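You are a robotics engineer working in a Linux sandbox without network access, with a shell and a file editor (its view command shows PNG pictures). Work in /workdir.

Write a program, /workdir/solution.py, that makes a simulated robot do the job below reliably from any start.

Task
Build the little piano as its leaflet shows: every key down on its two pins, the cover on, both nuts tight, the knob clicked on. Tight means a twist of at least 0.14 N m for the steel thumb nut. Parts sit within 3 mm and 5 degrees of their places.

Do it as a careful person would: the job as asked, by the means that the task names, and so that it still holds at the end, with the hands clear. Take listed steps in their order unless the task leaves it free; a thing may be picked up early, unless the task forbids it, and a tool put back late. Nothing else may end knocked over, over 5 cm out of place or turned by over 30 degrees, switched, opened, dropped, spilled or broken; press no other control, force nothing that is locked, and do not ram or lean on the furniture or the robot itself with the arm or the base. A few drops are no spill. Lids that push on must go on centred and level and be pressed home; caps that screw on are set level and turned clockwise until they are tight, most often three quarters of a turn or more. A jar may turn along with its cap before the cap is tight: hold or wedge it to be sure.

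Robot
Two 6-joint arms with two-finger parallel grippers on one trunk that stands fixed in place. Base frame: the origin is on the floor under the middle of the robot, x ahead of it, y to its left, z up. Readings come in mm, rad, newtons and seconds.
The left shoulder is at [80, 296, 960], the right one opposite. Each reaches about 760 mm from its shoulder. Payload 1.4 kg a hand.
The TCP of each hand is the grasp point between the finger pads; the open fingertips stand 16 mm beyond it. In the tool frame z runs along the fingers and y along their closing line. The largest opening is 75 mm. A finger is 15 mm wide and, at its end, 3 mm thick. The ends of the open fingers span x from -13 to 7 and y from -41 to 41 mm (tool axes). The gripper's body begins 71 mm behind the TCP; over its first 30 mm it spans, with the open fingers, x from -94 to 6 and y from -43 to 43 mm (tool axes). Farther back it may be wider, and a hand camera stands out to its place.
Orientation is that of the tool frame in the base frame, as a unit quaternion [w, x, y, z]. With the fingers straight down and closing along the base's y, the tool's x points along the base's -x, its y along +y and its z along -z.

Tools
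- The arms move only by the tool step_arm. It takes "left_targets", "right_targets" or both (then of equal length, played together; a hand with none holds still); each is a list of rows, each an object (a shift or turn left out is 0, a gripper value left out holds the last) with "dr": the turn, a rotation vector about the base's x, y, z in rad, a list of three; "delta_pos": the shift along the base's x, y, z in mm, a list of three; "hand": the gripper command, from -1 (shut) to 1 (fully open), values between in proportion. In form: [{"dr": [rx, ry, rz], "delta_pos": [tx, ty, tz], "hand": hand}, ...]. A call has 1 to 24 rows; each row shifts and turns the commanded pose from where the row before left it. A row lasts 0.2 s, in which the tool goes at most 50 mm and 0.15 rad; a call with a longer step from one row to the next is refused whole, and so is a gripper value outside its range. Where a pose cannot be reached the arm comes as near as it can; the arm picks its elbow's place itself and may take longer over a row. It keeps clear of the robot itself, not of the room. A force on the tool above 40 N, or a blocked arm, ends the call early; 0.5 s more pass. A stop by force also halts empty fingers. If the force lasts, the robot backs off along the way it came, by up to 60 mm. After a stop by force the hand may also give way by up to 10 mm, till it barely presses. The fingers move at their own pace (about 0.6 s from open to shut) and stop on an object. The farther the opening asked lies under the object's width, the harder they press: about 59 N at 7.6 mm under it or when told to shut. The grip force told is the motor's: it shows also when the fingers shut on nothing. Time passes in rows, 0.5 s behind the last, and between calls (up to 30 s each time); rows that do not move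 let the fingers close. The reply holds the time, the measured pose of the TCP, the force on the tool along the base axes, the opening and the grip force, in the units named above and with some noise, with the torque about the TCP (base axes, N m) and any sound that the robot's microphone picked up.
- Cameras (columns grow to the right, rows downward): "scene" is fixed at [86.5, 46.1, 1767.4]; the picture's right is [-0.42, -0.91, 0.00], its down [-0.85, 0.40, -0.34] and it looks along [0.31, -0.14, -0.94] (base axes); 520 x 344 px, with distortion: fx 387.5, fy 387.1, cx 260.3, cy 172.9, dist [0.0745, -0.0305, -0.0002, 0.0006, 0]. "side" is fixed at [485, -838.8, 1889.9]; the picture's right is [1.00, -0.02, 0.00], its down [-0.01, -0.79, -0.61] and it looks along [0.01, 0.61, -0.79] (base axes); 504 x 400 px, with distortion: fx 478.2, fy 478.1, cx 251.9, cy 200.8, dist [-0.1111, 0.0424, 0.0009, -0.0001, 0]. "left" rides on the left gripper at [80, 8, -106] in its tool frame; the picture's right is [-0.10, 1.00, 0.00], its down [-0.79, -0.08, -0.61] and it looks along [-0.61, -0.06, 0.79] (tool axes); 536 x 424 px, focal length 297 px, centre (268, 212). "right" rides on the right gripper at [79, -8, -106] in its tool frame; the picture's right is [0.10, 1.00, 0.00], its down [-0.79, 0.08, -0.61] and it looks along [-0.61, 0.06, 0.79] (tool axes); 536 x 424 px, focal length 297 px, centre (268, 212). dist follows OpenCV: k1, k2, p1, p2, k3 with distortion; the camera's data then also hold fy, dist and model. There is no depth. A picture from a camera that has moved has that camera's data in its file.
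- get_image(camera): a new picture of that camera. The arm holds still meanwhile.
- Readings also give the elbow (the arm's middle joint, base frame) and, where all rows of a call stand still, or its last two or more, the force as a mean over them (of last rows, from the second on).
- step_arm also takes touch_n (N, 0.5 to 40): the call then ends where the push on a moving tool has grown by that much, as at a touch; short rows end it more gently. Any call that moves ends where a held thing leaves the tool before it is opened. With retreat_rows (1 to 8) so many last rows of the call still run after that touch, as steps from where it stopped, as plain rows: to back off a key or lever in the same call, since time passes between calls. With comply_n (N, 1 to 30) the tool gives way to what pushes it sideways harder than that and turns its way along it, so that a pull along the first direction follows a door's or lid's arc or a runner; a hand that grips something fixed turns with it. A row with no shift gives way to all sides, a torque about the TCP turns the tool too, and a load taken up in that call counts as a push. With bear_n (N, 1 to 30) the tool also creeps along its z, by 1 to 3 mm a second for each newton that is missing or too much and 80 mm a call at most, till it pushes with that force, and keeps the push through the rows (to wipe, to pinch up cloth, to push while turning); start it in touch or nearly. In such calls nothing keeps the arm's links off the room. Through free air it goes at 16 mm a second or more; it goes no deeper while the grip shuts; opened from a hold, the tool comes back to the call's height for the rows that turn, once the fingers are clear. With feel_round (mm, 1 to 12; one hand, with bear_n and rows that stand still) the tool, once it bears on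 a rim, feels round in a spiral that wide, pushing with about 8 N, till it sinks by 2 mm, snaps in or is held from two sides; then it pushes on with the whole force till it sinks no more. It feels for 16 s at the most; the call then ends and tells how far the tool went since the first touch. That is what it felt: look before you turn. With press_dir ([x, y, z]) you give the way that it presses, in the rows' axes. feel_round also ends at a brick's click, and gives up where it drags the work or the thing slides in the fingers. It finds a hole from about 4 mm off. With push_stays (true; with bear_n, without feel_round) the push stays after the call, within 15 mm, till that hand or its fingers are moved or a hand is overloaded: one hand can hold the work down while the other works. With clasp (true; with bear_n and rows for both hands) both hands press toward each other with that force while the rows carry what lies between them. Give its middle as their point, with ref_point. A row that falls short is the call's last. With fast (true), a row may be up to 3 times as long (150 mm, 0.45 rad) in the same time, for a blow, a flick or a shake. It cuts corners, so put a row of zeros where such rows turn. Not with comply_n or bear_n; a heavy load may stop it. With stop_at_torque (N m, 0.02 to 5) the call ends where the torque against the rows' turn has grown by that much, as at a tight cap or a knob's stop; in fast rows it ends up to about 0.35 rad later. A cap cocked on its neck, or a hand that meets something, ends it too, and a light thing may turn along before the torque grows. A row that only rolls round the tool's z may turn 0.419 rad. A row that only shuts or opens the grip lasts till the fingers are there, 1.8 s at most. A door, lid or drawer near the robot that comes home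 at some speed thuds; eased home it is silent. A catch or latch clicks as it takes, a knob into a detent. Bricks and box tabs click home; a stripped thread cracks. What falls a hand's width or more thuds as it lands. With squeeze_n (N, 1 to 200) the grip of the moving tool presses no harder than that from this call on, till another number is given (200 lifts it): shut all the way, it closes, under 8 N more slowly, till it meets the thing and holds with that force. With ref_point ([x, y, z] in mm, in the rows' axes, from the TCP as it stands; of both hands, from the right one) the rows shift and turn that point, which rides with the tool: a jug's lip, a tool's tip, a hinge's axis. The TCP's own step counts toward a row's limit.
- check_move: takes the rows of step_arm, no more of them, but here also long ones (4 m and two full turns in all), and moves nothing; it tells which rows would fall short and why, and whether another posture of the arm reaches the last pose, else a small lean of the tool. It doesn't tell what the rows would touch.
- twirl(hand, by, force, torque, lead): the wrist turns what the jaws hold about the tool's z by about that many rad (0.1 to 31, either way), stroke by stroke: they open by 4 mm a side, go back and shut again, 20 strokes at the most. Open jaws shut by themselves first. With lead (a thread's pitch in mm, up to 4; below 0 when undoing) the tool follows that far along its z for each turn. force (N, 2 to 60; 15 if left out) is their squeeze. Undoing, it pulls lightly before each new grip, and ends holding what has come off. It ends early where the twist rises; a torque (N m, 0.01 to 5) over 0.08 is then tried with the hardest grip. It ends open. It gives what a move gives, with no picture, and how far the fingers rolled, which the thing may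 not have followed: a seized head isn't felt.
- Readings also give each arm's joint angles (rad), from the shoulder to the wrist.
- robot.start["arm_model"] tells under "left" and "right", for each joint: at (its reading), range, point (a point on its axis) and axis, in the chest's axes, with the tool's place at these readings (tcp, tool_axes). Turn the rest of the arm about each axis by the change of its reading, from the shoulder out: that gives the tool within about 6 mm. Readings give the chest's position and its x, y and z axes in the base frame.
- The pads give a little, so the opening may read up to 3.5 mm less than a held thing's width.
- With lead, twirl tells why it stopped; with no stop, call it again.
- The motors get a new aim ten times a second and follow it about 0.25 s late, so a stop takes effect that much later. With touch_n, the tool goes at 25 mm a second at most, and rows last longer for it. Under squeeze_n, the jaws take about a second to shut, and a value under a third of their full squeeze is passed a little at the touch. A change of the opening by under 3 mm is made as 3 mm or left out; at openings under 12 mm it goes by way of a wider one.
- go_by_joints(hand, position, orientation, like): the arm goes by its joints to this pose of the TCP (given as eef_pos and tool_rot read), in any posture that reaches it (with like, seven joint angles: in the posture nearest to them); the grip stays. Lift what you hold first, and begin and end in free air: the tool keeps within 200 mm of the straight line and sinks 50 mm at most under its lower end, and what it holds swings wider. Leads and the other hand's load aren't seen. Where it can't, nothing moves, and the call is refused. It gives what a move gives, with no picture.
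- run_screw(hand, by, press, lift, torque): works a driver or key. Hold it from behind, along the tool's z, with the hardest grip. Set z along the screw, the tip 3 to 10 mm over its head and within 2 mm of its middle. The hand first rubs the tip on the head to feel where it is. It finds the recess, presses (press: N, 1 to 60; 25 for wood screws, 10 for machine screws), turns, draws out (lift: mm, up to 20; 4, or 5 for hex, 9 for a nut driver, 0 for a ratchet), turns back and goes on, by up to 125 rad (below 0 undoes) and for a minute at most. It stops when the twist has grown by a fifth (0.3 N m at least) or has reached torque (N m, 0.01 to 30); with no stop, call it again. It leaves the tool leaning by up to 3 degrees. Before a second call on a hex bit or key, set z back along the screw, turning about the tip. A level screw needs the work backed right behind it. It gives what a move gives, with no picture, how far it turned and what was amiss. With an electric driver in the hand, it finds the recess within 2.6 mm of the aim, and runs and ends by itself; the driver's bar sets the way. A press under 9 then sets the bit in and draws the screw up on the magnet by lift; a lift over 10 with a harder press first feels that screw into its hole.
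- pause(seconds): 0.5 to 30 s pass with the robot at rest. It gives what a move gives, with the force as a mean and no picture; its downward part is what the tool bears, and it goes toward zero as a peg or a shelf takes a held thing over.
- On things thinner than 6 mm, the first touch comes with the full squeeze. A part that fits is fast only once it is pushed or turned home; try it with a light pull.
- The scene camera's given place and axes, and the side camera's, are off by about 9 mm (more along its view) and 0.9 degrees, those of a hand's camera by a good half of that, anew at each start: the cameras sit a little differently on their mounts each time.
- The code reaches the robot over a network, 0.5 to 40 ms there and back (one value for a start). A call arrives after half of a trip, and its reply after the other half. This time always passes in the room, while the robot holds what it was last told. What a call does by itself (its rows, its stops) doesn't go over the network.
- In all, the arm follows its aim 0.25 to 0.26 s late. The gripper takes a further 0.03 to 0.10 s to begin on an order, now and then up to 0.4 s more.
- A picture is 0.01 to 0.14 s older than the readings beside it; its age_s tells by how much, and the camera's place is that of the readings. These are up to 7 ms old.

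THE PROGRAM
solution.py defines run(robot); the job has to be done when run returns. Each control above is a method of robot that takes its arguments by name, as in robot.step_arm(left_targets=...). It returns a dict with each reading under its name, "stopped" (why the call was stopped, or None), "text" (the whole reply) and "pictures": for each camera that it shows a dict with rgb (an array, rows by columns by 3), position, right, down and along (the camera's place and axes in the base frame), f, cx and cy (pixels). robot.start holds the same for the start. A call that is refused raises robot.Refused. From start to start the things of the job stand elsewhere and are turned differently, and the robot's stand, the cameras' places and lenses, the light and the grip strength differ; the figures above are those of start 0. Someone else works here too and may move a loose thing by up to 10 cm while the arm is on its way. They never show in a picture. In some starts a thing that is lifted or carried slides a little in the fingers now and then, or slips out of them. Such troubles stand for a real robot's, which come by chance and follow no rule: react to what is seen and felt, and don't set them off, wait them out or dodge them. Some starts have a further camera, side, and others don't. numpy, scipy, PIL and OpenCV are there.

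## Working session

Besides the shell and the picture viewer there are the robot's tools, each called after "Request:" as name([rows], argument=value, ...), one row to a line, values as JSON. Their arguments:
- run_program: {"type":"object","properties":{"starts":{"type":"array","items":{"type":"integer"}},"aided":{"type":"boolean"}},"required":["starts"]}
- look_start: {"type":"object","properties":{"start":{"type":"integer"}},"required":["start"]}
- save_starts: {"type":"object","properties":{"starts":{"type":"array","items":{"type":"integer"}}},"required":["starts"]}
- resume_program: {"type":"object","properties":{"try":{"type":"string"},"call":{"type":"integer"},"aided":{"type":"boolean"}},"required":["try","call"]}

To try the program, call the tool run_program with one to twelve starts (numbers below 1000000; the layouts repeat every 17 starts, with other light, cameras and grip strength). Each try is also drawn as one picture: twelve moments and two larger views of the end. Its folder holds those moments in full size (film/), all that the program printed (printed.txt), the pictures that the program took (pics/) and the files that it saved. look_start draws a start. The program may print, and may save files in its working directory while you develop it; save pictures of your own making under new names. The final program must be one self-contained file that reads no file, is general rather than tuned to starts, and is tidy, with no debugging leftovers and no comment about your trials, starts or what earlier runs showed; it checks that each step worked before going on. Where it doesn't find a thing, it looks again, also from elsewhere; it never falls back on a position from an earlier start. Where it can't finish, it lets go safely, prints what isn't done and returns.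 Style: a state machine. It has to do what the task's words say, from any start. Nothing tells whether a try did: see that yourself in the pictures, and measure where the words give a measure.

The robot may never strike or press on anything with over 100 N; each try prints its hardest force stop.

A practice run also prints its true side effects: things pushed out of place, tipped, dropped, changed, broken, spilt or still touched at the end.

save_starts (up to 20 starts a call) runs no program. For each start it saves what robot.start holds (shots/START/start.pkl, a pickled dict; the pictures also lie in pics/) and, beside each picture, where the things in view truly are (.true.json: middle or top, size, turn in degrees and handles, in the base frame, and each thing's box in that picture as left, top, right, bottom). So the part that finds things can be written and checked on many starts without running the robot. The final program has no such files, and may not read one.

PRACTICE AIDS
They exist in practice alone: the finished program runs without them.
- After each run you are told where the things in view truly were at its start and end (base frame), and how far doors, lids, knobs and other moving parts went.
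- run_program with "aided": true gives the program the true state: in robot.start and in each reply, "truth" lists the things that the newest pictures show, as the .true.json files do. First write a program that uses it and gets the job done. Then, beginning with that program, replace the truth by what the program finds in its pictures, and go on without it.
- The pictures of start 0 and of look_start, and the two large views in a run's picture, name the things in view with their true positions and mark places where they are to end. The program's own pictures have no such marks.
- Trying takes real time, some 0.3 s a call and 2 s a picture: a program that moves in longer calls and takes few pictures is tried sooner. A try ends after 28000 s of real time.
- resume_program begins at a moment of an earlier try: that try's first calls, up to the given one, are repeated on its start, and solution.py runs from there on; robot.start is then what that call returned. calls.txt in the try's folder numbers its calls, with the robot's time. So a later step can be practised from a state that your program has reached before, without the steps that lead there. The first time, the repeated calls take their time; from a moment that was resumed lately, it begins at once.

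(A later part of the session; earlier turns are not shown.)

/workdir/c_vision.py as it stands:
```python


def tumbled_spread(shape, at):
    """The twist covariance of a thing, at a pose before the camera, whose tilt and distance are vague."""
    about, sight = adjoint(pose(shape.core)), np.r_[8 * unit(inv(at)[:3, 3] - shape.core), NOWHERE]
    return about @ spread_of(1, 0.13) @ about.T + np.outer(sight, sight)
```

```bash
cd /workdir && ls && wc -l src/*.py && cat build.sh && cat exp/go.py
```

```text
P16.pkl
V16.pkl
a_geom.py
bed.py
bed2.py
build.sh
c1.py
c2.py
c3.py
c4.py
c_vision.py
cal.pkl
casepar.pkl
det4.pkl
dev.py
ed1.py
ed2.py
ed3.py
ed4.py
ed5.py
ed6.py
efit.py
exp
fing.pkl
g1.py
g2.py
g3.py
g4.py
geo.py
held.pkl
kin.py
lay.py
lay2.py
mont.py
nt.sh
nutviews.pkl
obs14.pkl
off.py
pics
plot.py
pm.py
pm2.py
rot.py
runs
s1.py
s2.py
s3.py
s4.py
s5.py
s6.py
s7.py
s8.py
s9.py
shots
solution.py
src
src020
src021
start0
sub.py
t1.py
t2.py
t3.py
t4.py
t5.py
t6.py
t7.py
t8.py
t9.py
tr.py
u1.py
u2.py
u3.py
u4.py
u5.py
u6.py
u7.py
u8.py
u9.py
v
views4.pkl
w1.py
w2.py
w3.py
w4.py
x1.py
x2.py
x3.py
x4.py
x5.py
x6.py
xlib.py
y1.py
y2.py
y3.py
y4.py
y5.py
   175 src/a_geom.py
   262 src/b_shapes.py
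   325 src/c_vision.py
   220 src/d_belief.py
   203 src/e_arm.py
   388 src/f_world.py
   356 src/g_plan.py
   276 src/h_skills.py
   268 src/i_machine.py
  2473 total
#!/bin/bash
# build.sh [exp/main.py]: dev build with recorder; no argument: the final program
cd /workdir
if [ -z "$1" ]; then cat src/*.py > solution.py; else cat src/*.py exp/rec.py "$@" > solution.py; fi
python -m pyflakes solution.py 2>/dev/null | grep -v redefinition; python -c "import ast;ast.parse(open('/workdir/solution.py').read())"
import glob as _glob,re as _re
def _wrap(cls,name,after=None,before=None):
    f=getattr(cls,name)
    def g(self,*a,**k):
        if before: before(self,*a,**k)
        r=f(self,*a,**k)
        if after: after(self,r,*a,**k)
        return r
    g.__name__=name;setattr(cls,name,g)
def tw(d): return np.r_[d[:3],d[3:]/DEG].round(1)
def rel(b,t,seat): return tw(pose_twist(inv(b.case.pose@seat)@t.pose))
def desc(h): return f'{h.arm.side[0].upper()} at {h.pose[:3,3].round()} yaw {yaw_of(h.pose@pose((0,0,0),FINGERS_DOWN))/DEG:.0f} tilt {180-tilt_of(h.pose)/DEG:.0f}'
def keep(m,state):
    if REC.off: return
    t=REC.pause(seconds=.5)['time_s'];n=REC.base+len(REC.log)-1;m.state=state
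    _P(open(f'ck{n}_{t:.2f}.pkl','wb')).dump(m);say(f'== ck {n}',state.name,m.count)
    open('notes.txt','w').write('\n'.join(REC.notes))
def planned(m,r):
    p=m.plan
    if r in(State.MOUNT,State.FERRY,State.FETCH,State.STRAIGHTEN): say(r.name,p[0].shape.name,p[0].middle[:2].round(),round(yaw_of(p[0].pose)/DEG),desc(p[1]),p[2].round() if r in(State.FETCH,State.STRAIGHTEN) else carry(p[2],p[0].shape.middle)[:2].round() if r is State.FERRY else '')
    elif r is State.MOVE_CASE: say(r.name,m.bench.case.middle[:2].round(),round(yaw_of(m.bench.case.pose)/DEG),'to',carry(p[1],CASE.middle)[:2].round(),round(yaw_of(p[1])/DEG),desc(p[0]))
_wrap(Assembly,'choose',planned,lambda m:keep(m,State.CHOOSE))
_wrap(Assembly,'tighten',None,lambda m:keep(m,State.TIGHTEN))
_wrap(Assembly,'press',None,lambda m:keep(m,State.PRESS))
_wrap(Assembly,'recover',None,lambda m,s,t:say('TROUBLE',s.name,m.count,t))
_wrap(Bench,'survey',lambda b,r,*a,**k:say('survey',r,[s.name for s in b.missing()],len(b.parts)))
_wrap(Bench,'calibrate',lambda b,r,a:say('calibrated',r,a.side,(b.belief.mean[a.model.offset]/DEG).round(1)))
_wrap(Hands,'grasp',lambda h,r,t,hold:say('  grasp w',hold.arm.width,'off',(inv(t.pose)@hold.arm.tool-hold.pose)[:3,3].round(1)))
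def pre(h,a,**k): h.g0=a.held.grip
def post(h,r,a,**k):
    b=h.bench;say('   held',tw(pose_twist(inv(h.g0)@a.held.grip)) if a.held.grip is not h.g0 else '=',a.width,'case' if b.case in r else '-',len(r))
_wrap(Hands,'look',post,pre)
_wrap(Hands,'bring',lambda h,r,a,s,o:say('  lean',a.seat_yaw/DEG,np.array([k.lean/DEG for k in h.bench.marks]).round(1)) if s.shape in KEYS else 0)
_wrap(Assembly,'settle',lambda m,r:say('  leans',np.array([k.lean/DEG for k in m.bench.marks]).round(1)))
_wrap(Hands,'off_seat',lambda h,r,t,s:say('  height',rel(h.bench,t,s.seat),np.round(r,1),t.holder.lead.round(1)))
_wrap(Hands,'measure',lambda h,r,*a:say('  measure',r))
_wrap(Hands,'slide_case',lambda h,r,*a:say('  case',h.bench.case.middle[:2].round(),round(yaw_of(h.bench.case.pose)/DEG)))
_wrap(Hands,'push',lambda h,r,t,*a:say('  pushed'))
_wrap(Hands,'lay',lambda h,r,*a:say('  laid'))
_wrap(Hands,'press_down',lambda h,r,*a:say('  touch',r))
_wrap(Arm,'orbit',lambda a,r,x:say('   orbit',x))
_wrap(Arm,'rock',lambda a,r,*x:say('   rock'))
_wrap(Hands,'snap_on',lambda h,r,a:say('  snap',r,a.sounds))
_wrap(Hands,'wrench',lambda h,r,a,n,x,i:say('  wrench',r,'idle',i,[o[a.side+'_wrist_torque'][2] for _,_,o in REC.log[-14:] if a.side+'_wrist_torque' in o],a.sounds))
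_wrap(Hands,'screw',lambda h,r,a,n:say('  screw',r,a.sounds))
def resume(robot):
    REC.base=0
    if robot.start['time_s']<.01: return None
    f=max(_glob.glob(f"/workdir/runs/*/ck*_{robot.start['time_s']:.2f}.pkl"),key=os.path.getmtime);REC.base=int(_re.findall(r'ck(\d+)',f)[0]);say('resumed',f)
    return restore(f)
SKIP=(55,56,57,62)
def main(robot):
    m=resume(robot)
    if m is None: m=Assembly(robot);m.state=State.ORIENT;m.count=13*(int(_re.findall(r'start(\d+)',os.getcwd()+'start0')[0]) in SKIP)
    try: m.run(m.state)
    finally: say('END count',m.count,'troubles',m.troubles,loud=True)
```

```bash
cd /workdir && cat src/a_geom.py src/b_shapes.py
```

```text
import contextlib
import copy
import enum
import itertools
import math
from collections import namedtuple

import cv2
import numpy as np
from scipy.spatial import ConvexHull
from scipy.spatial.transform import Rotation

# --------------------------------------------------------------------------
# Rigid motions (4 x 4 matrices, mm and rad)
# --------------------------------------------------------------------------
DEG = math.pi / 180
UP = np.array([0.0, 0.0, 1.0])
FINGERS_DOWN = np.diag([-1.0, 1.0, -1.0])


def turn(axis, angle):
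    """Rotation matrices about axis 0, 1 or 2; angle may be an array."""
    c, s = np.cos(angle), np.sin(angle)
    i, j = (axis + 1) % 3, (axis + 2) % 3
    out = np.zeros(np.shape(c) + (3, 3))
    out[..., axis, axis] = 1
    out[..., i, i] = out[..., j, j] = c
    out[..., i, j], out[..., j, i] = -s, s
    return out


def rot_exp(vector):
    return cv2.Rodrigues(np.asarray(vector, float))[0]


def rot_log(matrix):
    return Rotation.from_matrix(matrix).as_rotvec()


def pose(position=(0, 0, 0), rotation=np.eye(3)):
    position, rotation = np.asarray(position, float), np.asarray(rotation)
    out = np.zeros(np.broadcast_shapes(position.shape[:-1], rotation.shape[:-2]) + (4, 4))
    out[..., :3, :3], out[..., :3, 3], out[..., 3, 3] = rotation, position, 1
    return out


def flat_pose(x, y, z, yaw):
    return pose((x, y, z), turn(2, yaw))


def inv(t):
    rotation = np.swapaxes(t[..., :3, :3], -1, -2)
    return pose(-(rotation @ t[..., :3, 3:])[..., 0], rotation)


def carry(t, points):
    """Points moved by a pose, or by each of a stack of poses."""
    shift = t[:3, 3] if t.ndim == 2 else t[..., None, :3, 3]
    return np.asarray(points, float) @ np.swapaxes(t[..., :3, :3], -1, -2) + shift


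def shifted(t, offset):
    out = t.copy()
    out[..., :3, 3] += offset
    return out


def twist_pose(twist):
    return pose(twist[:3], rot_exp(twist[3:]))


def pose_twist(t):
    return np.r_[t[:3, 3], rot_log(t[:3, :3])]


def adjoint(t):
    """Carries twists (shift, turn) from the frame t to its parent frame."""
    out = np.zeros((6, 6))
    out[:3, :3] = out[3:, 3:] = t[:3, :3]
    out[:3, 3:] = np.cross(t[:3, 3], t[:3, :3].T).T
    return out


def yaw_of(t):
    return math.atan2(t[1, 0] - t[0, 1], t[0, 0] + t[1, 1])


def tilt_of(t):
    return math.acos(np.clip(t[2, 2], -1, 1))


def wrap(angle):
    return (angle + math.pi) % (2 * math.pi) - math.pi


def unit(v):
    return v / np.maximum(np.linalg.norm(v, axis=-1, keepdims=True), 1e-9)


def tool_turn(yaw, pitch=0.0, roll=0.0):
    """Fingers down, closing across the heading yaw, their tips pitched ahead."""
    return turn(2, yaw) @ turn(0, roll) @ turn(1, -np.asarray(pitch)) @ FINGERS_DOWN


# --------------------------------------------------------------------------
# Arm kinematics: base turn, three pitch joints, wrist swing, tool roll
# --------------------------------------------------------------------------
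class Kinematics:
    JOINTS = [0, 1, 3, 4, 5, 6]
    ZERO = np.array([0, 0, 1, 1, 1, 0]) * math.pi / 2
    AXES = (2, 1, 1, 1, 0, 2)

    def __init__(self, model, chest):
        """Derives the link lengths from the model by turning it to ZERO."""
        at, limits, points, axes = (np.array(model[key], float)[self.JOINTS]
                                    for key in ("at", "range", "point", "axis"))
        t, places, self.sign = pose(chest), [], np.ones(6)
        for i, axis in enumerate(unit(axes)):
            places.append(carry(t, points[i]))
            self.sign[i] = np.sign((t[:3, :3] @ axis)[self.AXES[i]])
            rotation = rot_exp(axis * (self.ZERO[i] - at[i]))
            t = t @ pose(points[i] - rotation @ points[i], rotation)
        tcp = carry(t, model["tcp"])
        self.base = np.r_[places[0][:2], places[1][2]]
        wrist = np.r_[places[5][:2], places[4][2]]
        chain = [self.base, places[1], places[2], places[3], wrist, wrist, tcp]
        self.links = np.diff(chain, axis=0) * [1, 0, 1]
        self.limits = np.sort((limits - self.ZERO[:, None]) * self.sign[:, None], axis=1)
        self.straight = -math.atan2(self.links[2, 0], self.links[2, 2])
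        self.limits[2, 0] = max(self.limits[2, 0], self.straight + 0.25)

    def from_reading(self, angles):
        return (np.array(angles)[self.JOINTS] - self.ZERO) * self.sign

    def frames(self, q):
        """The six joints' frames and the tool's pose; q may be a stack."""
        q = np.asarray(q, float)
        place, rotation, out = self.base, np.eye(3), []
        for i in range(6):
            rotation = rotation @ turn(self.AXES[i], q[..., i])
            out.append(pose(place, rotation))
            place = place + rotation @ self.links[i]
        return out + [pose(place, rotation @ FINGERS_DOWN)]

    def forward(self, q):
        return self.frames(q)[-1]

    def jacobian(self, q):
        frames = self.frames(q)
        axes = np.array([f[:3, k] for f, k in zip(frames, self.AXES)])
        arms = frames[6][:3, 3] - np.array([f[:3, 3] for f in frames[:6]])
        return np.vstack([np.cross(axes, arms).T, axes.T])

    def inverse(self, t):
        """Joint angles for tool poses; the elbow is straight for those out of reach."""
        rotation = t[..., :3, :3] @ FINGERS_DOWN
        wrist = t[..., :3, 3] - rotation @ self.links[5] - self.base
        heading = np.arctan2(wrist[..., 1], wrist[..., 0])
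        local = turn(2, -heading) @ rotation
        pitch = np.arctan2(local[..., 0, 2], local[..., 2, 2])
        swing = -np.arcsin(np.clip(local[..., 1, 2], -1, 1))
        roll = np.arctan2(local[..., 1, 0], local[..., 1, 1])
        drop = -self.links[3, 2]
        x = np.hypot(wrist[..., 0], wrist[..., 1]) - self.links[0, 0] + drop * np.sin(pitch)
        z = wrist[..., 2] + drop * np.cos(pitch)
        upper, fore = np.linalg.norm(self.links[1:3], axis=1)
        cosine = (x * x + z * z - upper ** 2 - fore ** 2) / (2 * upper * fore)
        bend = np.arccos(np.clip(cosine, -1, 1))
        shoulder = np.arctan2(x, z) - np.arctan2(fore * np.sin(bend), upper + fore * np.cos(bend))
        elbow = bend + self.straight
        return np.stack([heading, shoulder, elbow, pitch - shoulder - elbow, swing, roll], -1)

    def room(self, q):
        """How far (rad) the joints stay from their limits and from a straight elbow."""
        return np.minimum(q - self.limits[:, 0], self.limits[:, 1] - q).min(-1)


# --------------------------------------------------------------------------
# The kit. Every frame has its origin on the thing's underside; x runs from
# the low to the high notes, y from the keys' fronts to their tails.
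# --------------------------------------------------------------------------
TABLE = 740.0
BOARD = 13.8
CHEEK = 25.4
PITCH = 21.0
KEY_PLAY = 1.8 * DEG
PIN_ROW = 100.0
PIN_TOP = 31.8
TOWER = 37.9
STUD_TOP = 53.0
STUDS = ((-96.0, 103.0), (96.0, 103.0))
SHAFT = (-104.0, 25.0)
SHAFT_TOP = 34.5
WHITE_X = [(i - 3.5) * PITCH for i in range(8)]
BLACK_X = [(i - 3) * PITCH for i in (0, 1, 3, 4, 5)]
NOWHERE = np.zeros(3)

# How a face stands out from what lies beyond its edge.
BRIGHT, DARK, ANY, RED = range(4)


class Shape:
    """A rigid thing as the boxes that it fills and as samples of its edges.

    An edge runs with its face on the left. It shows while that face is turned to
    the eye and the face behind it, if one is given, is turned away.
    """

    def __init__(self, name, boxes, tints=(), turns=True):
        self.name, self.tints, self.turns = name, tints, turns
        self.boxes = np.array(boxes, float).reshape(-1, 2, 3)
        self.samples, self.holes, self.bores = np.zeros((0, 15)), [], []

    def add(self, points, tangents, contrast, facing, backing=NOWHERE, radius=0.0):
        columns = [np.broadcast_to(c, (len(points), 3)) for c in (points, tangents, facing, backing)]
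        group = self.samples[-1, 14] + 1 if len(self.samples) else 0
        extra = np.tile([radius, contrast, group], (len(points), 1))
        self.samples = np.vstack([self.samples, np.hstack(columns + [extra])])

    def edge(self, a, b, contrast, facing=NOWHERE, backing=NOWHERE, radius=0.0):
        a, b = np.array(a, float), np.array(b, float)
        length = np.linalg.norm(b - a)
        trim = min(1.5, 0.3 * length)
        steps = np.linspace(trim, length - trim, max(2, round(1.5 * math.sqrt(length))))
        self.add(a + steps[:, None] * unit(b - a), unit(b - a), contrast, facing, backing, radius)

    def face(self, outline, z, contrast):
        for a, b in zip(outline, np.roll(outline, -1, 0)):
            self.edge((*a, z), (*b, z), contrast, UP)

    def walls(self, outline, z0, z1, contrast, radius=0.0, rim=False):
        """The foot of each wall, its upright outlines and, with rim, its top outline."""
        corners = np.c_[outline, np.zeros(len(outline))]
        ends = np.roll(corners, -1, 0)
        normals = unit(np.cross(ends - corners, UP))
        for i, (a, b, normal) in enumerate(zip(corners, ends, normals)):
            self.edge(a + z0 * UP, b + z0 * UP, contrast, normal, radius=radius)
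            after = normals[(i + 1) % len(normals)]
            if np.cross(normal, after)[2] > 0:
                self.edge(b + z0 * UP, b + z1 * UP, contrast, normal, after, radius)
                self.edge(b + z1 * UP, b + z0 * UP, contrast, after, normal, radius)
            if rim:
                self.edge(a + z1 * UP, b + z1 * UP, contrast, UP, normal, radius)

    def ring(self, centre, radius, contrast, count=10, part="top"):
        """A circle: a whole top, only its far half, or the near half of a foot.

        With a radius under zero the face lies outside it.
        """
        out = turn(2, (np.arange(count) + 0.5) * 2 * math.pi / count)[:, :, 0]
        self.add(centre + abs(radius) * out, np.sign(radius) * np.cross(UP, out), contrast,
                 out if part == "foot" else UP, out if part == "far" else NOWHERE)

    def hole(self, centre, radius, count=8, contrast=DARK):
        self.ring(centre, radius, contrast, count)
        self.holes.append(self.samples[-1, 14])
        self.bores.append((*centre[:2], 0))

    def post(self, centre, radius, z0, z1, contrast):
        self.edge((*centre, z0), (*centre, z1), contrast, radius=radius)
        self.edge((*centre, z1), (*centre, z0), contrast, radius=radius)

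    def outline(self, margin=0.0):
        (x0, y0, _), (x1, y1, _) = self.boxes[:, 0].min(0), self.boxes[:, 1].max(0)
        return np.c_[rectangle(x0 - margin, x1 + margin, y0 - margin, y1 + margin), np.zeros(4)]

    def rim(self, step=8.0):
        """Points all round its outline, a little over its underside."""
        corners = self.outline() + 3 * UP
        return np.vstack([np.linspace(a, b, math.ceil(np.linalg.norm(b - a) / step), endpoint=False)
                          for a, b in zip(corners, np.roll(corners, -1, 0))])

    @property
    def height(self):
        return self.boxes[:, 1, 2].max()

    @property
    def middle(self):
        return self.outline().mean(0)

    @property
    def core(self):
        return self.middle + self.height / 2 * UP

    def lies(self):
        """Some of the ways in which it may rest on other things."""
        slopes = [0, 16, -16] if self.turns else [0]
        return [pose(height * UP, turn(int(self is COVER), slope * DEG)) @ pose(-self.middle)
                for height in (8, 20, 32) for slope in slopes]


def rectangle(x0, x1, y0, y1):
    return np.array([(x0, y0), (x1, y0), (x1, y1), (x0, y1)], float)


def white_key(name, left, right):
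    """A key whose tail spans left..right; the origin lies between its two holes."""
    outline = [(-10, -100), (10, -100)]
    outline += [(10, -63.5), (right, -63.5)] if right < 10 else []
    outline += [(right, 20), (left, 20)]
    outline += [(left, -63.5), (-10, -63.5)] if left > -10 else []
    shape = Shape(name, [(-10, -100, 0, 10, -63.5, 12), (left, -100, 0, right, 20, 12)],
                  [("light", (0, y, 12)) for y in (-40, -90, -65, -22, 0)])
    shape.face(outline, 12, BRIGHT)
    shape.walls(outline, 0, 12, BRIGHT)
    for y in (-12, 12):
        shape.hole((0, y, 12), 1.6)
    return shape


def black_key():
    shape = Shape("black key", [(-5.1, -63, 0, 5.1, 20, 12), (-4.5, -59, 0, 4.5, -23.7, 20.6)],
                  [("shade", (0, y, 8)) for y in (-21.5, -55, -38, -4, 13)])
    shape.walls(rectangle(-5.1, 5.1, -62.8, 20), 0, 12, DARK)
    for a, b in itertools.pairwise([(5.3, -23), (5.3, 20.1), (-5.3, 20.1), (-5.3, -23)]):
        shape.edge((*a, 12), (*b, 12), ANY, UP)
    shape.face(rectangle(-4.3, 4.3, -58.4, -24.1), 20.6, ANY)
    for y in (-12, 12):
        shape.hole((0, y, 12.1), 1.55, 12)
    return shape


def key_cover():
    shape = Shape("cover", [(-107, -25, 11, 107, 25, 14), (-84, -20, 0, 84, 10, 11)],
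                  [("yellow", (x, -16, 14)) for x in (0, -60, 60, -30, 30)])
    shape.face(rectangle(-75, 75, -18.7, -13.3), 14.2, BRIGHT)
    shape.face(rectangle(-107, 107, -25, 25), 13.85, ANY)
    for x, _ in STUDS:
        shape.hole((x, 0, 13.9), 3.3, 12)
    return shape


def thumb_nut():
    shape = Shape("nut", [(-10.5, -10.5, 0, 10.5, 10.5, 15)],
                  [("spot", (0, 0, 15))] + [("steel", (x, y, 15)) for x, y in rectangle(-5, 5, -5, 5)], False)
    shape.hole((0, 0, 15), 2.95, 16)
    shape.ring((0, 0, 14.5), 10.25, ANY, 24, "far")
    shape.ring((0, 0, 14.2), 10.35, ANY, 24, "foot")
    shape.post((0, 0), 10.3, 4.5, 14, ANY)
    return shape


def volume_knob():
    shape = Shape("knob", [(-11, -11, 0, 11, 11, 17)], [("cream", (0, 0, 17))], False)
    shape.ring((0, 0, 17), 10.65, BRIGHT, 24)
    shape.ring((0, 0, 0), 11, BRIGHT, 20, "foot")
    shape.post((0, 0), 11, 0, 10, BRIGHT)
    shape.bores.append(NOWHERE)
    return shape


def piano_case():
    shape = Shape("case", [(-122, -6, 0, 108, 128, BOARD), (-122, 122.7, 0, 108, 128, TOWER),
                           (-122, -6, 0, -85.2, 128, CHEEK), (85.2, -6, 0, 108, 128, CHEEK),
                           (-122, 78, 0, -85.2, 128, TOWER), (85.2, 78, 0, 108, 128, TOWER)],
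                  [("red", (-104, 50, CHEEK)), ("green", (-7, 61, BOARD)), ("red", (97, 40, CHEEK)),
                   ("red", (-104, 5, CHEEK)), ("red", (97, 5, CHEEK)), ("red", (0, 125, TOWER))])
    left, right, front, back, inner, low, high = -120.95, 106.95, -4.9, 126.8, 86.2, CHEEK - 1, TOWER - 1
    shape.walls(rectangle(left, right, front, back), 4.2, low, RED, 1.0)
    for a, b, z in (((left, 77), (left, front), low), ((left, front), (-inner, front), low),
                    ((-inner, front), (-inner, 77), low), ((-inner, 79), (-inner, 122), high),
                    ((inner, 122), (inner, 79), high), ((inner, 77), (inner, front), low),
                    ((inner, front), (right, front), low), ((right, front), (right, 77), low),
                    ((right, 79), (right, back), high), ((right, back), (left, back), high),
                    ((left, back), (left, 79), high), ((-85, 123.7), (85, 123.7), high),
                    ((-85, front), (85, front), BOARD - 1)):
        a, b = np.array((*a, z), float), np.array((*b, z), float)
        shape.edge(a, b, RED, UP, unit(np.cross(b - a, UP)), 1.0)
    shape.face(rectangle(-84.1, 84.1, -1, 120.8)[::-1], BOARD, RED)
    for x in WHITE_X:
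        shape.ring((x, 25.6, BOARD), 4.34, RED, 8)
    for x in BLACK_X:
        shape.ring((x, 47.9, BOARD), 3.6, RED, 8)
    shape.ring((*SHAFT, SHAFT_TOP), -2.9, RED, 14, "far")
    shape.edge((left, 78.3, TOWER - 0.3), (-inner, 78.3, TOWER - 0.3), ANY, UP)
    shape.edge((inner, 78.3, TOWER - 0.3), (right, 78.3, TOWER - 0.3), ANY, UP)
    return shape


def leaflet():
    """The sheet, with its drawings, leans back from its foot over a flight of boxes."""
    lean = pose((0, 0, 2), turn(0, 60 * DEG))
    shape = Shape("leaflet", [(-212, 0.58 * z, z - 13, 212, 170, z) for z in range(13, 261, 13)],
                  [("pale", carry(lean, (x, y, 0))) for x, y in ((75, 150), (-60, 165), (-185, 40))])
    drawing = np.array([(-178.5, 206), (-105, 186.5), (-88.5, 226), (-163.5, 241.5)])
    outlines = [drawing + shift for shift in ((0, 0), (134, 0), (268, 0), (0, -87), (134, -87), (268, -87))]
    outlines += [[(-57, 38.5), (38, 12), (57.5, 64), (-36, 87.5)], rectangle(76, 193.5, 11, 79)]
    for outline, contrast in [(rectangle(-210, 210, 0, 297), BRIGHT)] + [(o, DARK) for o in outlines]:
        corners = carry(lean, np.c_[outline, np.zeros(4)])
        for a, b in zip(corners, np.roll(corners, -1, 0)):
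            shape.edge(a, b, contrast, lean[:3, 2])
    return shape


LEAFLET = leaflet()
CASE, BLACK, COVER, NUT, KNOB = piano_case(), black_key(), key_cover(), thumb_nut(), volume_knob()
KEY_C = white_key("white key C/F", -10, 4.5)
KEY_D = white_key("white key D/G/A", -4.5, 4.5)
KEY_E = white_key("white key E/B", -4.5, 10)
KEY_TOP = white_key("top white key", -10, 10)
WHITES = (KEY_C, KEY_D, KEY_E, KEY_TOP)
KEYS = WHITES + (BLACK,)

# A finger's outline in the tool frame, y counted from its pad: the back edge from the
# body to the tip, then the outer ridge back to the body.
FINGER = np.array([(-70, 3.2, -58), (-45, 1.8, -30.4), (-7.15, -0.37, 11.7), (5.8, 0, 13.35),
                   (5.8, 2.7, 13.35), (5.6, 7.58, -13.3), (5.9, 24.35, -54.5), (6, 25, -70)])


def finger_outlines(width):
    return [(FINGER + (0, width / 2, 0)) * (1, side, 1) for side in (1, -1)]


def fingertips_at(point, rotations, normal=NOWHERE):
    """Tool poses that set the lowest bit of the shut fingertips on a point, or just off it along a normal."""
    tips = np.vstack([outline[2:5] for outline in finger_outlines(0)]) @ np.swapaxes(rotations, -1, -2)
    lowest = tips[..., 2:].min(-2, keepdims=True)
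    weights = np.exp(lowest - tips[..., 2:])
    middle = (weights * tips).sum(-2) / weights.sum(-2)
    middle[..., 2:] = lowest[..., 0, :]
    bulge = np.where(tips[..., 2] < lowest[..., 0] + 4, (middle[..., None, :] - tips) @ normal, 0).max(-1)
    return pose(point - middle + (bulge[..., None] + 4) * normal, rotations)


def overhang(rotations, normal):
    """How steeply (0 to 2.5) the shut fingers lean over an upright face that their tips are set against."""
    ridges = np.vstack([outline[[1, 5]] - outline[[2, 4]] for outline in finger_outlines(0)])
    ridges = ridges @ np.swapaxes(rotations, -1, -2)
    return np.clip((-(ridges @ normal) / np.maximum(ridges[..., 2], 1e-3)).max(-1), 0, 2.5)


def finger_shape(width):
    shape = Shape("fingers", [])
    for outline in finger_outlines(width):
        for a, b in zip(outline[1:6], outline[2:7]):
            shape.edge(a, b, ANY)
    return shape
```

```bash
cd /workdir && cat src/c_vision.py
```

```text
# --------------------------------------------------------------------------
# Seeing: shapes are laid over a picture and moved till their edges fit it
# --------------------------------------------------------------------------
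Fit = namedtuple("Fit", "pose root target support holes seen")
DIRECTIONS = 16


def camera_pose(picture):
    axes = np.array([picture[key] for key in ("right", "down", "along")], float).T
    return pose(picture["position"], Rotation.from_matrix(axes).as_matrix())


def behind_boxes(points, eye, boxes, margin):
    """Which points the boxes, grown by the margin, hide from the eye."""
    if not len(boxes):
        return np.zeros(len(points), bool)
    ray = (eye - points)[:, None]
    ray = np.where(np.abs(ray) < 1e-9, 1e-9, ray)
    a = (boxes[:, 0] - margin - points[:, None]) / ray
    b = (boxes[:, 1] + margin - points[:, None]) / ray
    enter, leave = np.minimum(a, b).max(2), np.maximum(a, b).min(2)
    return ((leave > np.maximum(enter, 0)) & (enter < 1)).any(1)


class Lens:
    """A pinhole camera and the pixels that its gripper leaves free."""

    def __init__(self, picture):
        self.focal = picture["f"]
        self.centre = np.array([picture["cx"], picture["cy"]]) - 0.5
        self.free = np.zeros(picture["rgb"].shape[:2], np.uint8)
        self.free[4:-4, 4:-4] = 1

    def project(self, points):
        return points[..., :2] / np.maximum(points[..., 2:], 1.0) * self.focal + self.centre

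    def pixels(self, uv):
        height, width = self.free.shape
        uv = (uv + 0.5).astype(int)
        return np.clip(uv[..., 1], 0, height - 1), np.clip(uv[..., 0], 0, width - 1)

    def shows(self, points):
        return self.free[self.pixels(self.project(points))] > 0

    def mask_gripper(self, mount, width, margin=2, fingers=True):
        outlines = [np.array([(7, y, z) for y, z in ((-90, -59), (90, -59), (90, -120), (-90, -120))])]
        outlines += finger_outlines(width) if fingers else []
        mask = np.zeros_like(self.free)
        for outline in outlines:
            uv = self.project(carry(inv(mount), outline))
            cv2.fillPoly(mask, [np.round(uv).astype(np.int32)], 1)
        disc = cv2.getStructuringElement(cv2.MORPH_ELLIPSE, (2 * margin + 1,) * 2)
        self.free = self.free & (1 - cv2.dilate(mask, disc))


class View(Lens):
    """A picture, freed of distortion, with its edge maps and tints."""

    def __init__(self, picture):
        super().__init__(picture)
        rgb = picture["rgb"]
        if picture.get("dist") is not None:
            matrix = np.diag([self.focal, self.focal, 1.0])
            matrix[:2, 2] = self.centre
            given = matrix.copy()
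            given[1, 1] = picture.get("fy", self.focal)
            source = cv2.initUndistortRectifyMap(given, np.array(picture["dist"], float), None, matrix,
                                                 rgb.shape[1::-1], cv2.CV_32FC1)
            rgb = cv2.remap(rgb, *source, cv2.INTER_CUBIC)
            self.free = self.free & cv2.remap(self.free, *source, cv2.INTER_NEAREST)
        self.rgb = rgb.astype(np.float32)
        planes = [self.rgb.mean(2), self.rgb[..., 0] - self.rgb[..., 1]]
        self.planes = [cv2.GaussianBlur(plane, (0, 0), 0.6) for plane in planes]
        self.faint = [2.5 + 0.02 * cv2.blur(planes[0], (5, 5)), np.full_like(planes[1], 5.0)]
        self.maps, self.tints = {}, None

    def edge_maps(self, reach):
        """For each contrast and direction, how strong an edge lies within reach of a pixel."""
        if reach not in self.maps:
            if reach:
                size = (2 * reach + 1,) * 2
                self.maps[reach] = np.array([cv2.blur(cv2.dilate(m, np.ones(size, np.uint8)), size)
                                             for m in self.edge_maps(0)])
            else:
                light, red = map(self.directed_edges, self.planes, self.faint)
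                self.maps[0] = np.concatenate([light, np.maximum(light[:8], light[8:]), red])
        return self.maps[reach]

    @staticmethod
    def directed_edges(plane, faint):
        plane = cv2.GaussianBlur(plane, (0, 0), 0.6)
        size, angle = cv2.cartToPolar(*(cv2.Sobel(plane, -1, *d, scale=1 / 8) for d in ((1, 0), (0, 1))))
        strength = (255 * size ** 2 / (size ** 2 + faint ** 2)).astype(np.uint8)
        angle = (angle * (256 / (2 * math.pi))).astype(np.int32).astype(np.uint8)
        return np.array([strength * (angle - np.uint8((16 * k - 13) % 256) < 26)
                         for k in range(DIRECTIONS)])

    def edge_strength(self, reach, uv, normal, contrast):
        k = np.round(np.arctan2(normal[..., 1], normal[..., 0]) * DIRECTIONS / (2 * math.pi)).astype(int)
        layer = np.choose(contrast, [k % 16, (k + 8) % 16, 16 + k % 8, 24 + k % 16])
        return self.edge_maps(reach)[(layer, *self.pixels(uv))] / 255

    def nearest_edges(self, uv, normal, contrast, reach):
        """Along each normal: the distance to the best edge within reach, and its strength."""
        steps = np.arange(-reach - 1, reach + 1.01, 0.25)
        grid = (uv[:, None, None] + steps[:, None, None] * normal[:, None, None]
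                + np.array([-1, 0, 1])[:, None] * (normal[:, ::-1] * (1, -1))[:, None, None])
        grid = grid.reshape(len(uv), -1, 2).astype(np.float32)
        light, red = (cv2.remap(plane, grid, None, cv2.INTER_CUBIC).reshape(len(uv), -1, 3).mean(2)
                      for plane in self.planes)
        profile = np.where(contrast[:, None] == RED, red, light)
        slope = (profile[:, 6:] - profile[:, :-6]) / 1.5
        slope = np.choose(contrast[:, None], [slope, -slope, np.abs(slope), slope])
        a, b, c, steps = slope[:, :-2], slope[:, 1:-1], slope[:, 2:], steps[4:-4]
        peaks = np.where((b >= a) & (b > c), np.maximum(b, 0), 0)
        best = np.arange(len(uv)), (peaks / (1 + (steps / (0.6 * reach)) ** 2)).argmax(1)
        between = 0.5 * (a - c)[best] / np.minimum((a - 2 * b + c)[best], -1e-6)
        faint = np.where(contrast == RED, *(f[self.pixels(uv)] for f in self.faint[::-1]))
        strength = peaks[best] ** 2 / (peaks[best] ** 2 + faint ** 2)
        return steps[best[1]] + 0.25 * np.clip(between, -1, 1), strength

    def tint(self, name):
        if self.tints is None:
            r, g, b = cv2.split(cv2.GaussianBlur(self.rgb, (0, 0), 0.8) + 5)
            light = (r + g + b) / 3
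            small = np.where(self.free, light, np.median(light[self.free > 0]))[::4, ::4]
            around = cv2.medianBlur(np.clip(small, 1, 255).astype(np.uint8), 31)
            around = cv2.resize(around, light.shape[::-1])
            self.tints = {"light": (light > 1.15 * around) & (np.abs(r - b) < 0.25 * light),
                          "shade": light < 0.92 * around,
                          "spot": light < 0.8 * cv2.medianBlur(np.clip(light, 0, 255).astype(np.uint8), 15),
                          "steel": light > 0.62 * around, "wood": r > 1.22 * b,
                          "cream": (light > 1.1 * around) & (r > 1.04 * b) & (r < 1.6 * b),
                          "yellow": (np.minimum(r, g) > 1.3 * b) & (light > around),
                          "pale": cv2.blur(light, (7, 7)) > 0.85 * np.median(small),
                          "red": r > 1.35 * g, "green": g > 1.15 * r}
        return self.tints[name]

    def trace(self, samples, poses):
        """Where the samples lie for one or many poses in the camera frame."""
        rotation = np.swapaxes(poses[..., :3, :3], -1, -2)
        points = samples[:, :3] @ rotation + poses[..., None, :3, 3]
        tangents, facing, backing = (samples[:, k:k + 3] @ rotation for k in (3, 6, 9))
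        to_eye = -unit(points)
        shown = ((facing * to_eye).sum(-1) >= 0.1 * samples[:, 6:9].any(1)) & ((backing * to_eye).sum(-1) <= 0)
        outward = np.cross(tangents, to_eye)
        shown &= (outward ** 2).sum(-1) > 0.04
        points = points + samples[:, 12:13] * unit(outward)
        return points, -unit(outward[..., :2]), shown

    def visible(self, shape, at, others):
        """The samples that show at this pose, and their share of those that might."""
        points, _, shown = self.trace(shape.samples, at)
        if shape.turns:
            shown &= ~behind_boxes(carry(inv(at), points), inv(at)[:3, 3], shape.boxes, -0.7)
        possible = shown.sum()
        shown &= self.shows(points)
        for other, place in others:
            shown[shown] = ~behind_boxes(carry(inv(place), points[shown]), inv(place)[:3, 3], other.boxes, 0.7)
        return shape.samples[shown], shown.sum() / max(possible, 1)

    def linearise(self, samples, at):
        """Pixels, their normals and how the pixels move with a twist of the shape."""
        points, normal, _ = self.trace(samples, at)
        lens = np.zeros((len(points), 2, 3))
        lens[:, 0, 0] = lens[:, 1, 1] = 1
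        lens[:, :, 2] = -points[:, :2] / points[:, 2:]
        shift = (self.focal / points[:, 2, None, None] * lens) @ at[:3, :3]
        motion = np.concatenate([shift, np.cross(samples[:, None, :3], shift)], 2)
        return self.project(points), normal, motion, self.focal / points[:, 2]

    def search(self, shape, guess, spread, others):
        """The pose within the spread (a twist covariance) whose edges meet most in the picture."""
        rng, root = np.random.default_rng(0), np.linalg.cholesky(spread + 1e-12 * np.eye(6))
        cloud, best, jitter = None, np.zeros(6), None
        for reach in (12, 6, 3, 1):
            samples, _ = self.visible(shape, guess @ twist_pose(root @ best), others)
            if len(samples) < 8:
                break
            samples = samples[::1 + len(samples) // 160]
            uv, normal, motion, _ = self.linearise(samples, guess @ twist_pose(root @ best))
            motion = motion @ root
            stiffness = np.einsum("nik,nil->kl", motion, motion) / len(uv)
            if cloud is None and reach > 1 and np.trace(stiffness) < 2 * reach ** 2:
                continue
            for _ in range(2):
                noise = rng.standard_normal((1000, 6))
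                cloud = noise if cloud is None else np.repeat(cloud, 25, 0) + noise @ jitter.T
                moved = uv + np.einsum("nik,mk->mni", motion, cloud - best, optimize=True)
                score = self.edge_strength(reach, moved, normal, samples[:, 13].astype(int)).mean(1)
                cloud = cloud[np.argsort(0.004 * (cloud ** 2).sum(1) - score)[:40]]
                jitter = np.linalg.cholesky(np.linalg.inv(4 * np.eye(6) + 3 * stiffness / reach ** 2))
            best = cloud[0]
        return guess @ twist_pose(root @ best)

    def fit(self, shape, guess, spread, others=()):
        """Fits a shape near its guessed pose; None if too little of it shows.

        The picture holds the twist d away from the fitted pose to root @ d = target.
        """
        at, prior = self.search(shape, guess, spread, others), np.linalg.inv(spread + 1e-12 * np.eye(6))
        for step, reach in enumerate((3.5, 2.5, 2.0, 2.0)):
            if step % 2 == 0:
                samples, seen = self.visible(shape, at, others)
            if len(samples) < 8:
                return None
            uv, normal, motion, scale = self.linearise(samples, at)
            gap, strength = self.nearest_edges(uv, normal, samples[:, 13].astype(int), reach)
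            rows = np.einsum("ni,nik->nk", normal, motion)
            offset, twist = pose_twist(inv(guess) @ at), np.zeros(6)
            for _ in range(4):
                miss = gap - rows @ twist
                weight = strength / (1 + (miss / (0.25 * reach)) ** 2) / (0.4 ** 2 + (0.2 * scale) ** 2)
                information = rows.T @ (weight[:, None] * rows)
                twist = np.linalg.solve(information + prior, rows.T @ (weight * gap) - prior @ offset)
            at = at @ twist_pose(twist)
        miss = gap - rows @ twist
        basis, root = np.linalg.qr(np.sqrt(weight)[:, None] * rows)
        support = strength / (1 + (miss / (0.7 + 0.25 * scale)) ** 4)
        holes = support[np.isin(samples[:, 14], shape.holes)]
        return Fit(at, root, basis.T @ (np.sqrt(weight) * miss), support.mean(),
                   holes.mean() if len(holes) > 4 else 0.5, seen)

    def propose(self, shape, camera, spots, reach=3, allowed=None, lie=np.eye(4)):
        """Scores the shape in one lie on the table with its first tinted point at each spot, any way round."""
        tints = [(name, carry(lie, point)) for name, point in shape.tints]
        (tint, anchor), to_camera = tints[0], inv(camera)
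        points = carry(to_camera, np.c_[spots, np.full(len(spots), TABLE + anchor[2])])
        spots = spots[self.shows(points) & self.tint(tint)[self.pixels(self.project(points))]]
        turns = turn(2, np.arange(0, 360, 4 if shape.turns else 360) * DEG)
        rotation = np.tile(turns, (len(spots), 1, 1))
        places = np.repeat(np.c_[spots, np.full(len(spots), TABLE + anchor[2])], len(turns), 0)
        places = places - rotation @ anchor
        faults = np.zeros(len(places), int)
        for tint, point in tints[1:]:
            points = carry(to_camera, places + rotation @ point)
            faults += ~self.tint(tint)[self.pixels(self.project(points))] & self.shows(points)
            keep = faults <= 2 * (shape is CASE)
            rotation, places, faults = rotation[keep], places[keep], faults[keep]
        poses = pose(places, rotation) @ lie
        poses = poses[allowed(poses)] if allowed else poses
        for count, samples in ((1500, shape.samples[::1 + len(shape.samples) // 40]), (300, shape.samples)):
            scores = [np.zeros(0)]
            for first in range(0, len(poses), 2000):
                points, normal, shown = self.trace(samples, to_camera @ poses[first:first + 2000])
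                seen = shown & self.shows(points)
                strength = self.edge_strength(reach, self.project(points), normal, samples[:, 13].astype(int))
                scores.append((strength * seen).sum(1) / (0.7 * seen.sum(1) + 0.3 * shown.sum(1) + 1))
            scores = np.concatenate(scores)
            order = np.argsort(-scores)[:count]
            poses, scores = poses[order], scores[order]
        return poses, scores

    def locate(self, shape, camera, spots, load=(), facing=None):
        """The pose of one large thing that bears a load of parts, or that faces a point; or None."""
        def faces(poses):
            local = inv(poses) @ np.r_[facing, 1]
            return (np.abs(local[:, 0]) < 300) & (local[:, 1] < -40) & (inv(poses)[:, 1, 3] < -300)

        poses, _ = self.propose(shape, camera, spots, 2, None if facing is None else faces)
        spread = spread_of((8, 8, 5), (0.01, 0.01, 0.06))
        fits = [self.fit(shape, at, spread, [(part, at @ seat) for part, seat in load])
                for at in inv(camera) @ poses[:48:4]]
        fit = max((f for f in fits if f), key=lambda f: f.support * min(f.seen + 0.3, 1), default=None)
        if fit and fit.support > 0.45:
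            at = camera @ fit.pose
            return flat_pose(*at[:2, 3], TABLE, yaw_of(at))
        return None

    def candidates(self, shapes, camera, spread, others, tries, fallen_at=None):
        """Fits of the shapes lying flat on the table, or askew near where they fell; the best first.

        spread is the camera's twist covariance in the base frame.
        """
        flat = fallen_at is None
        centre, reach = (camera[:2, 3], 450) if flat else (fallen_at[:2], 150)
        spots = table_spots(centre, reach, 3.0 if shapes[0].turns else 1.5)
        proposals = [(score, shape, at) for shape in shapes for lie in ([np.eye(4)] if flat else shape.lies())
                     for at, score in zip(*self.propose(shape, camera, spots, lie=lie))]
        tried, found = [], []
        for score, shape, at in sorted(proposals, key=lambda p: -p[0]):
            if score < 0.35 or len(tried) >= tries:
                break
            middle = carry(at, shape.middle)
            if any(shape is s and np.linalg.norm(middle - m) < 14 and (at[:3, :3] * r).sum() > 2.8 for s, m, r in tried):
                continue
            if any(covers(s, camera @ place, carry(at, shape.core), 2 * flat) for s, place in others):
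                continue
            tried.append((shape, middle, at[:3, :3]))
            to_part = adjoint(inv(at))
            doubt = to_part @ spread @ to_part.T + flat_spread(shape, 3, 3 * DEG)
            if not flat:
                doubt += tumbled_spread(shape, inv(camera) @ at)
            fit = self.fit(shape, inv(camera) @ at, doubt, others)
            if fit:
                found.append((shape, fit))
        return sorted(found, key=lambda f: -merit(f[1]))


def trust(fit):
    """The share of edges that were met; clear holes make up for faint edges."""
    return fit.support + 0.4 * max(fit.holes - max(fit.support, 0.6), 0)


def merit(fit):
    return fit.support + 0.15 * fit.holes + 0.1 * fit.seen


def table_spots(centre, reach, step):
    line = np.arange(-reach, reach, step)
    return np.stack(np.meshgrid(line, line), -1).reshape(-1, 2) + centre


def covers(shape, at, point, margin):
    local = carry(inv(at), point)
    low, high = shape.boxes[:, 0] - margin, shape.boxes[:, 1] + margin
    return ((local > low) & (local < high)).all(1).any()


def flat_spread(shape, shift, angle):
    """The twist covariance of a thing that slides and turns about its middle on the table."""
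    about = adjoint(pose(shape.middle))
    return about @ spread_of((shift, shift, 0.2), (0.002, 0.002, angle * shape.turns + 1e-4)) @ about.T
```

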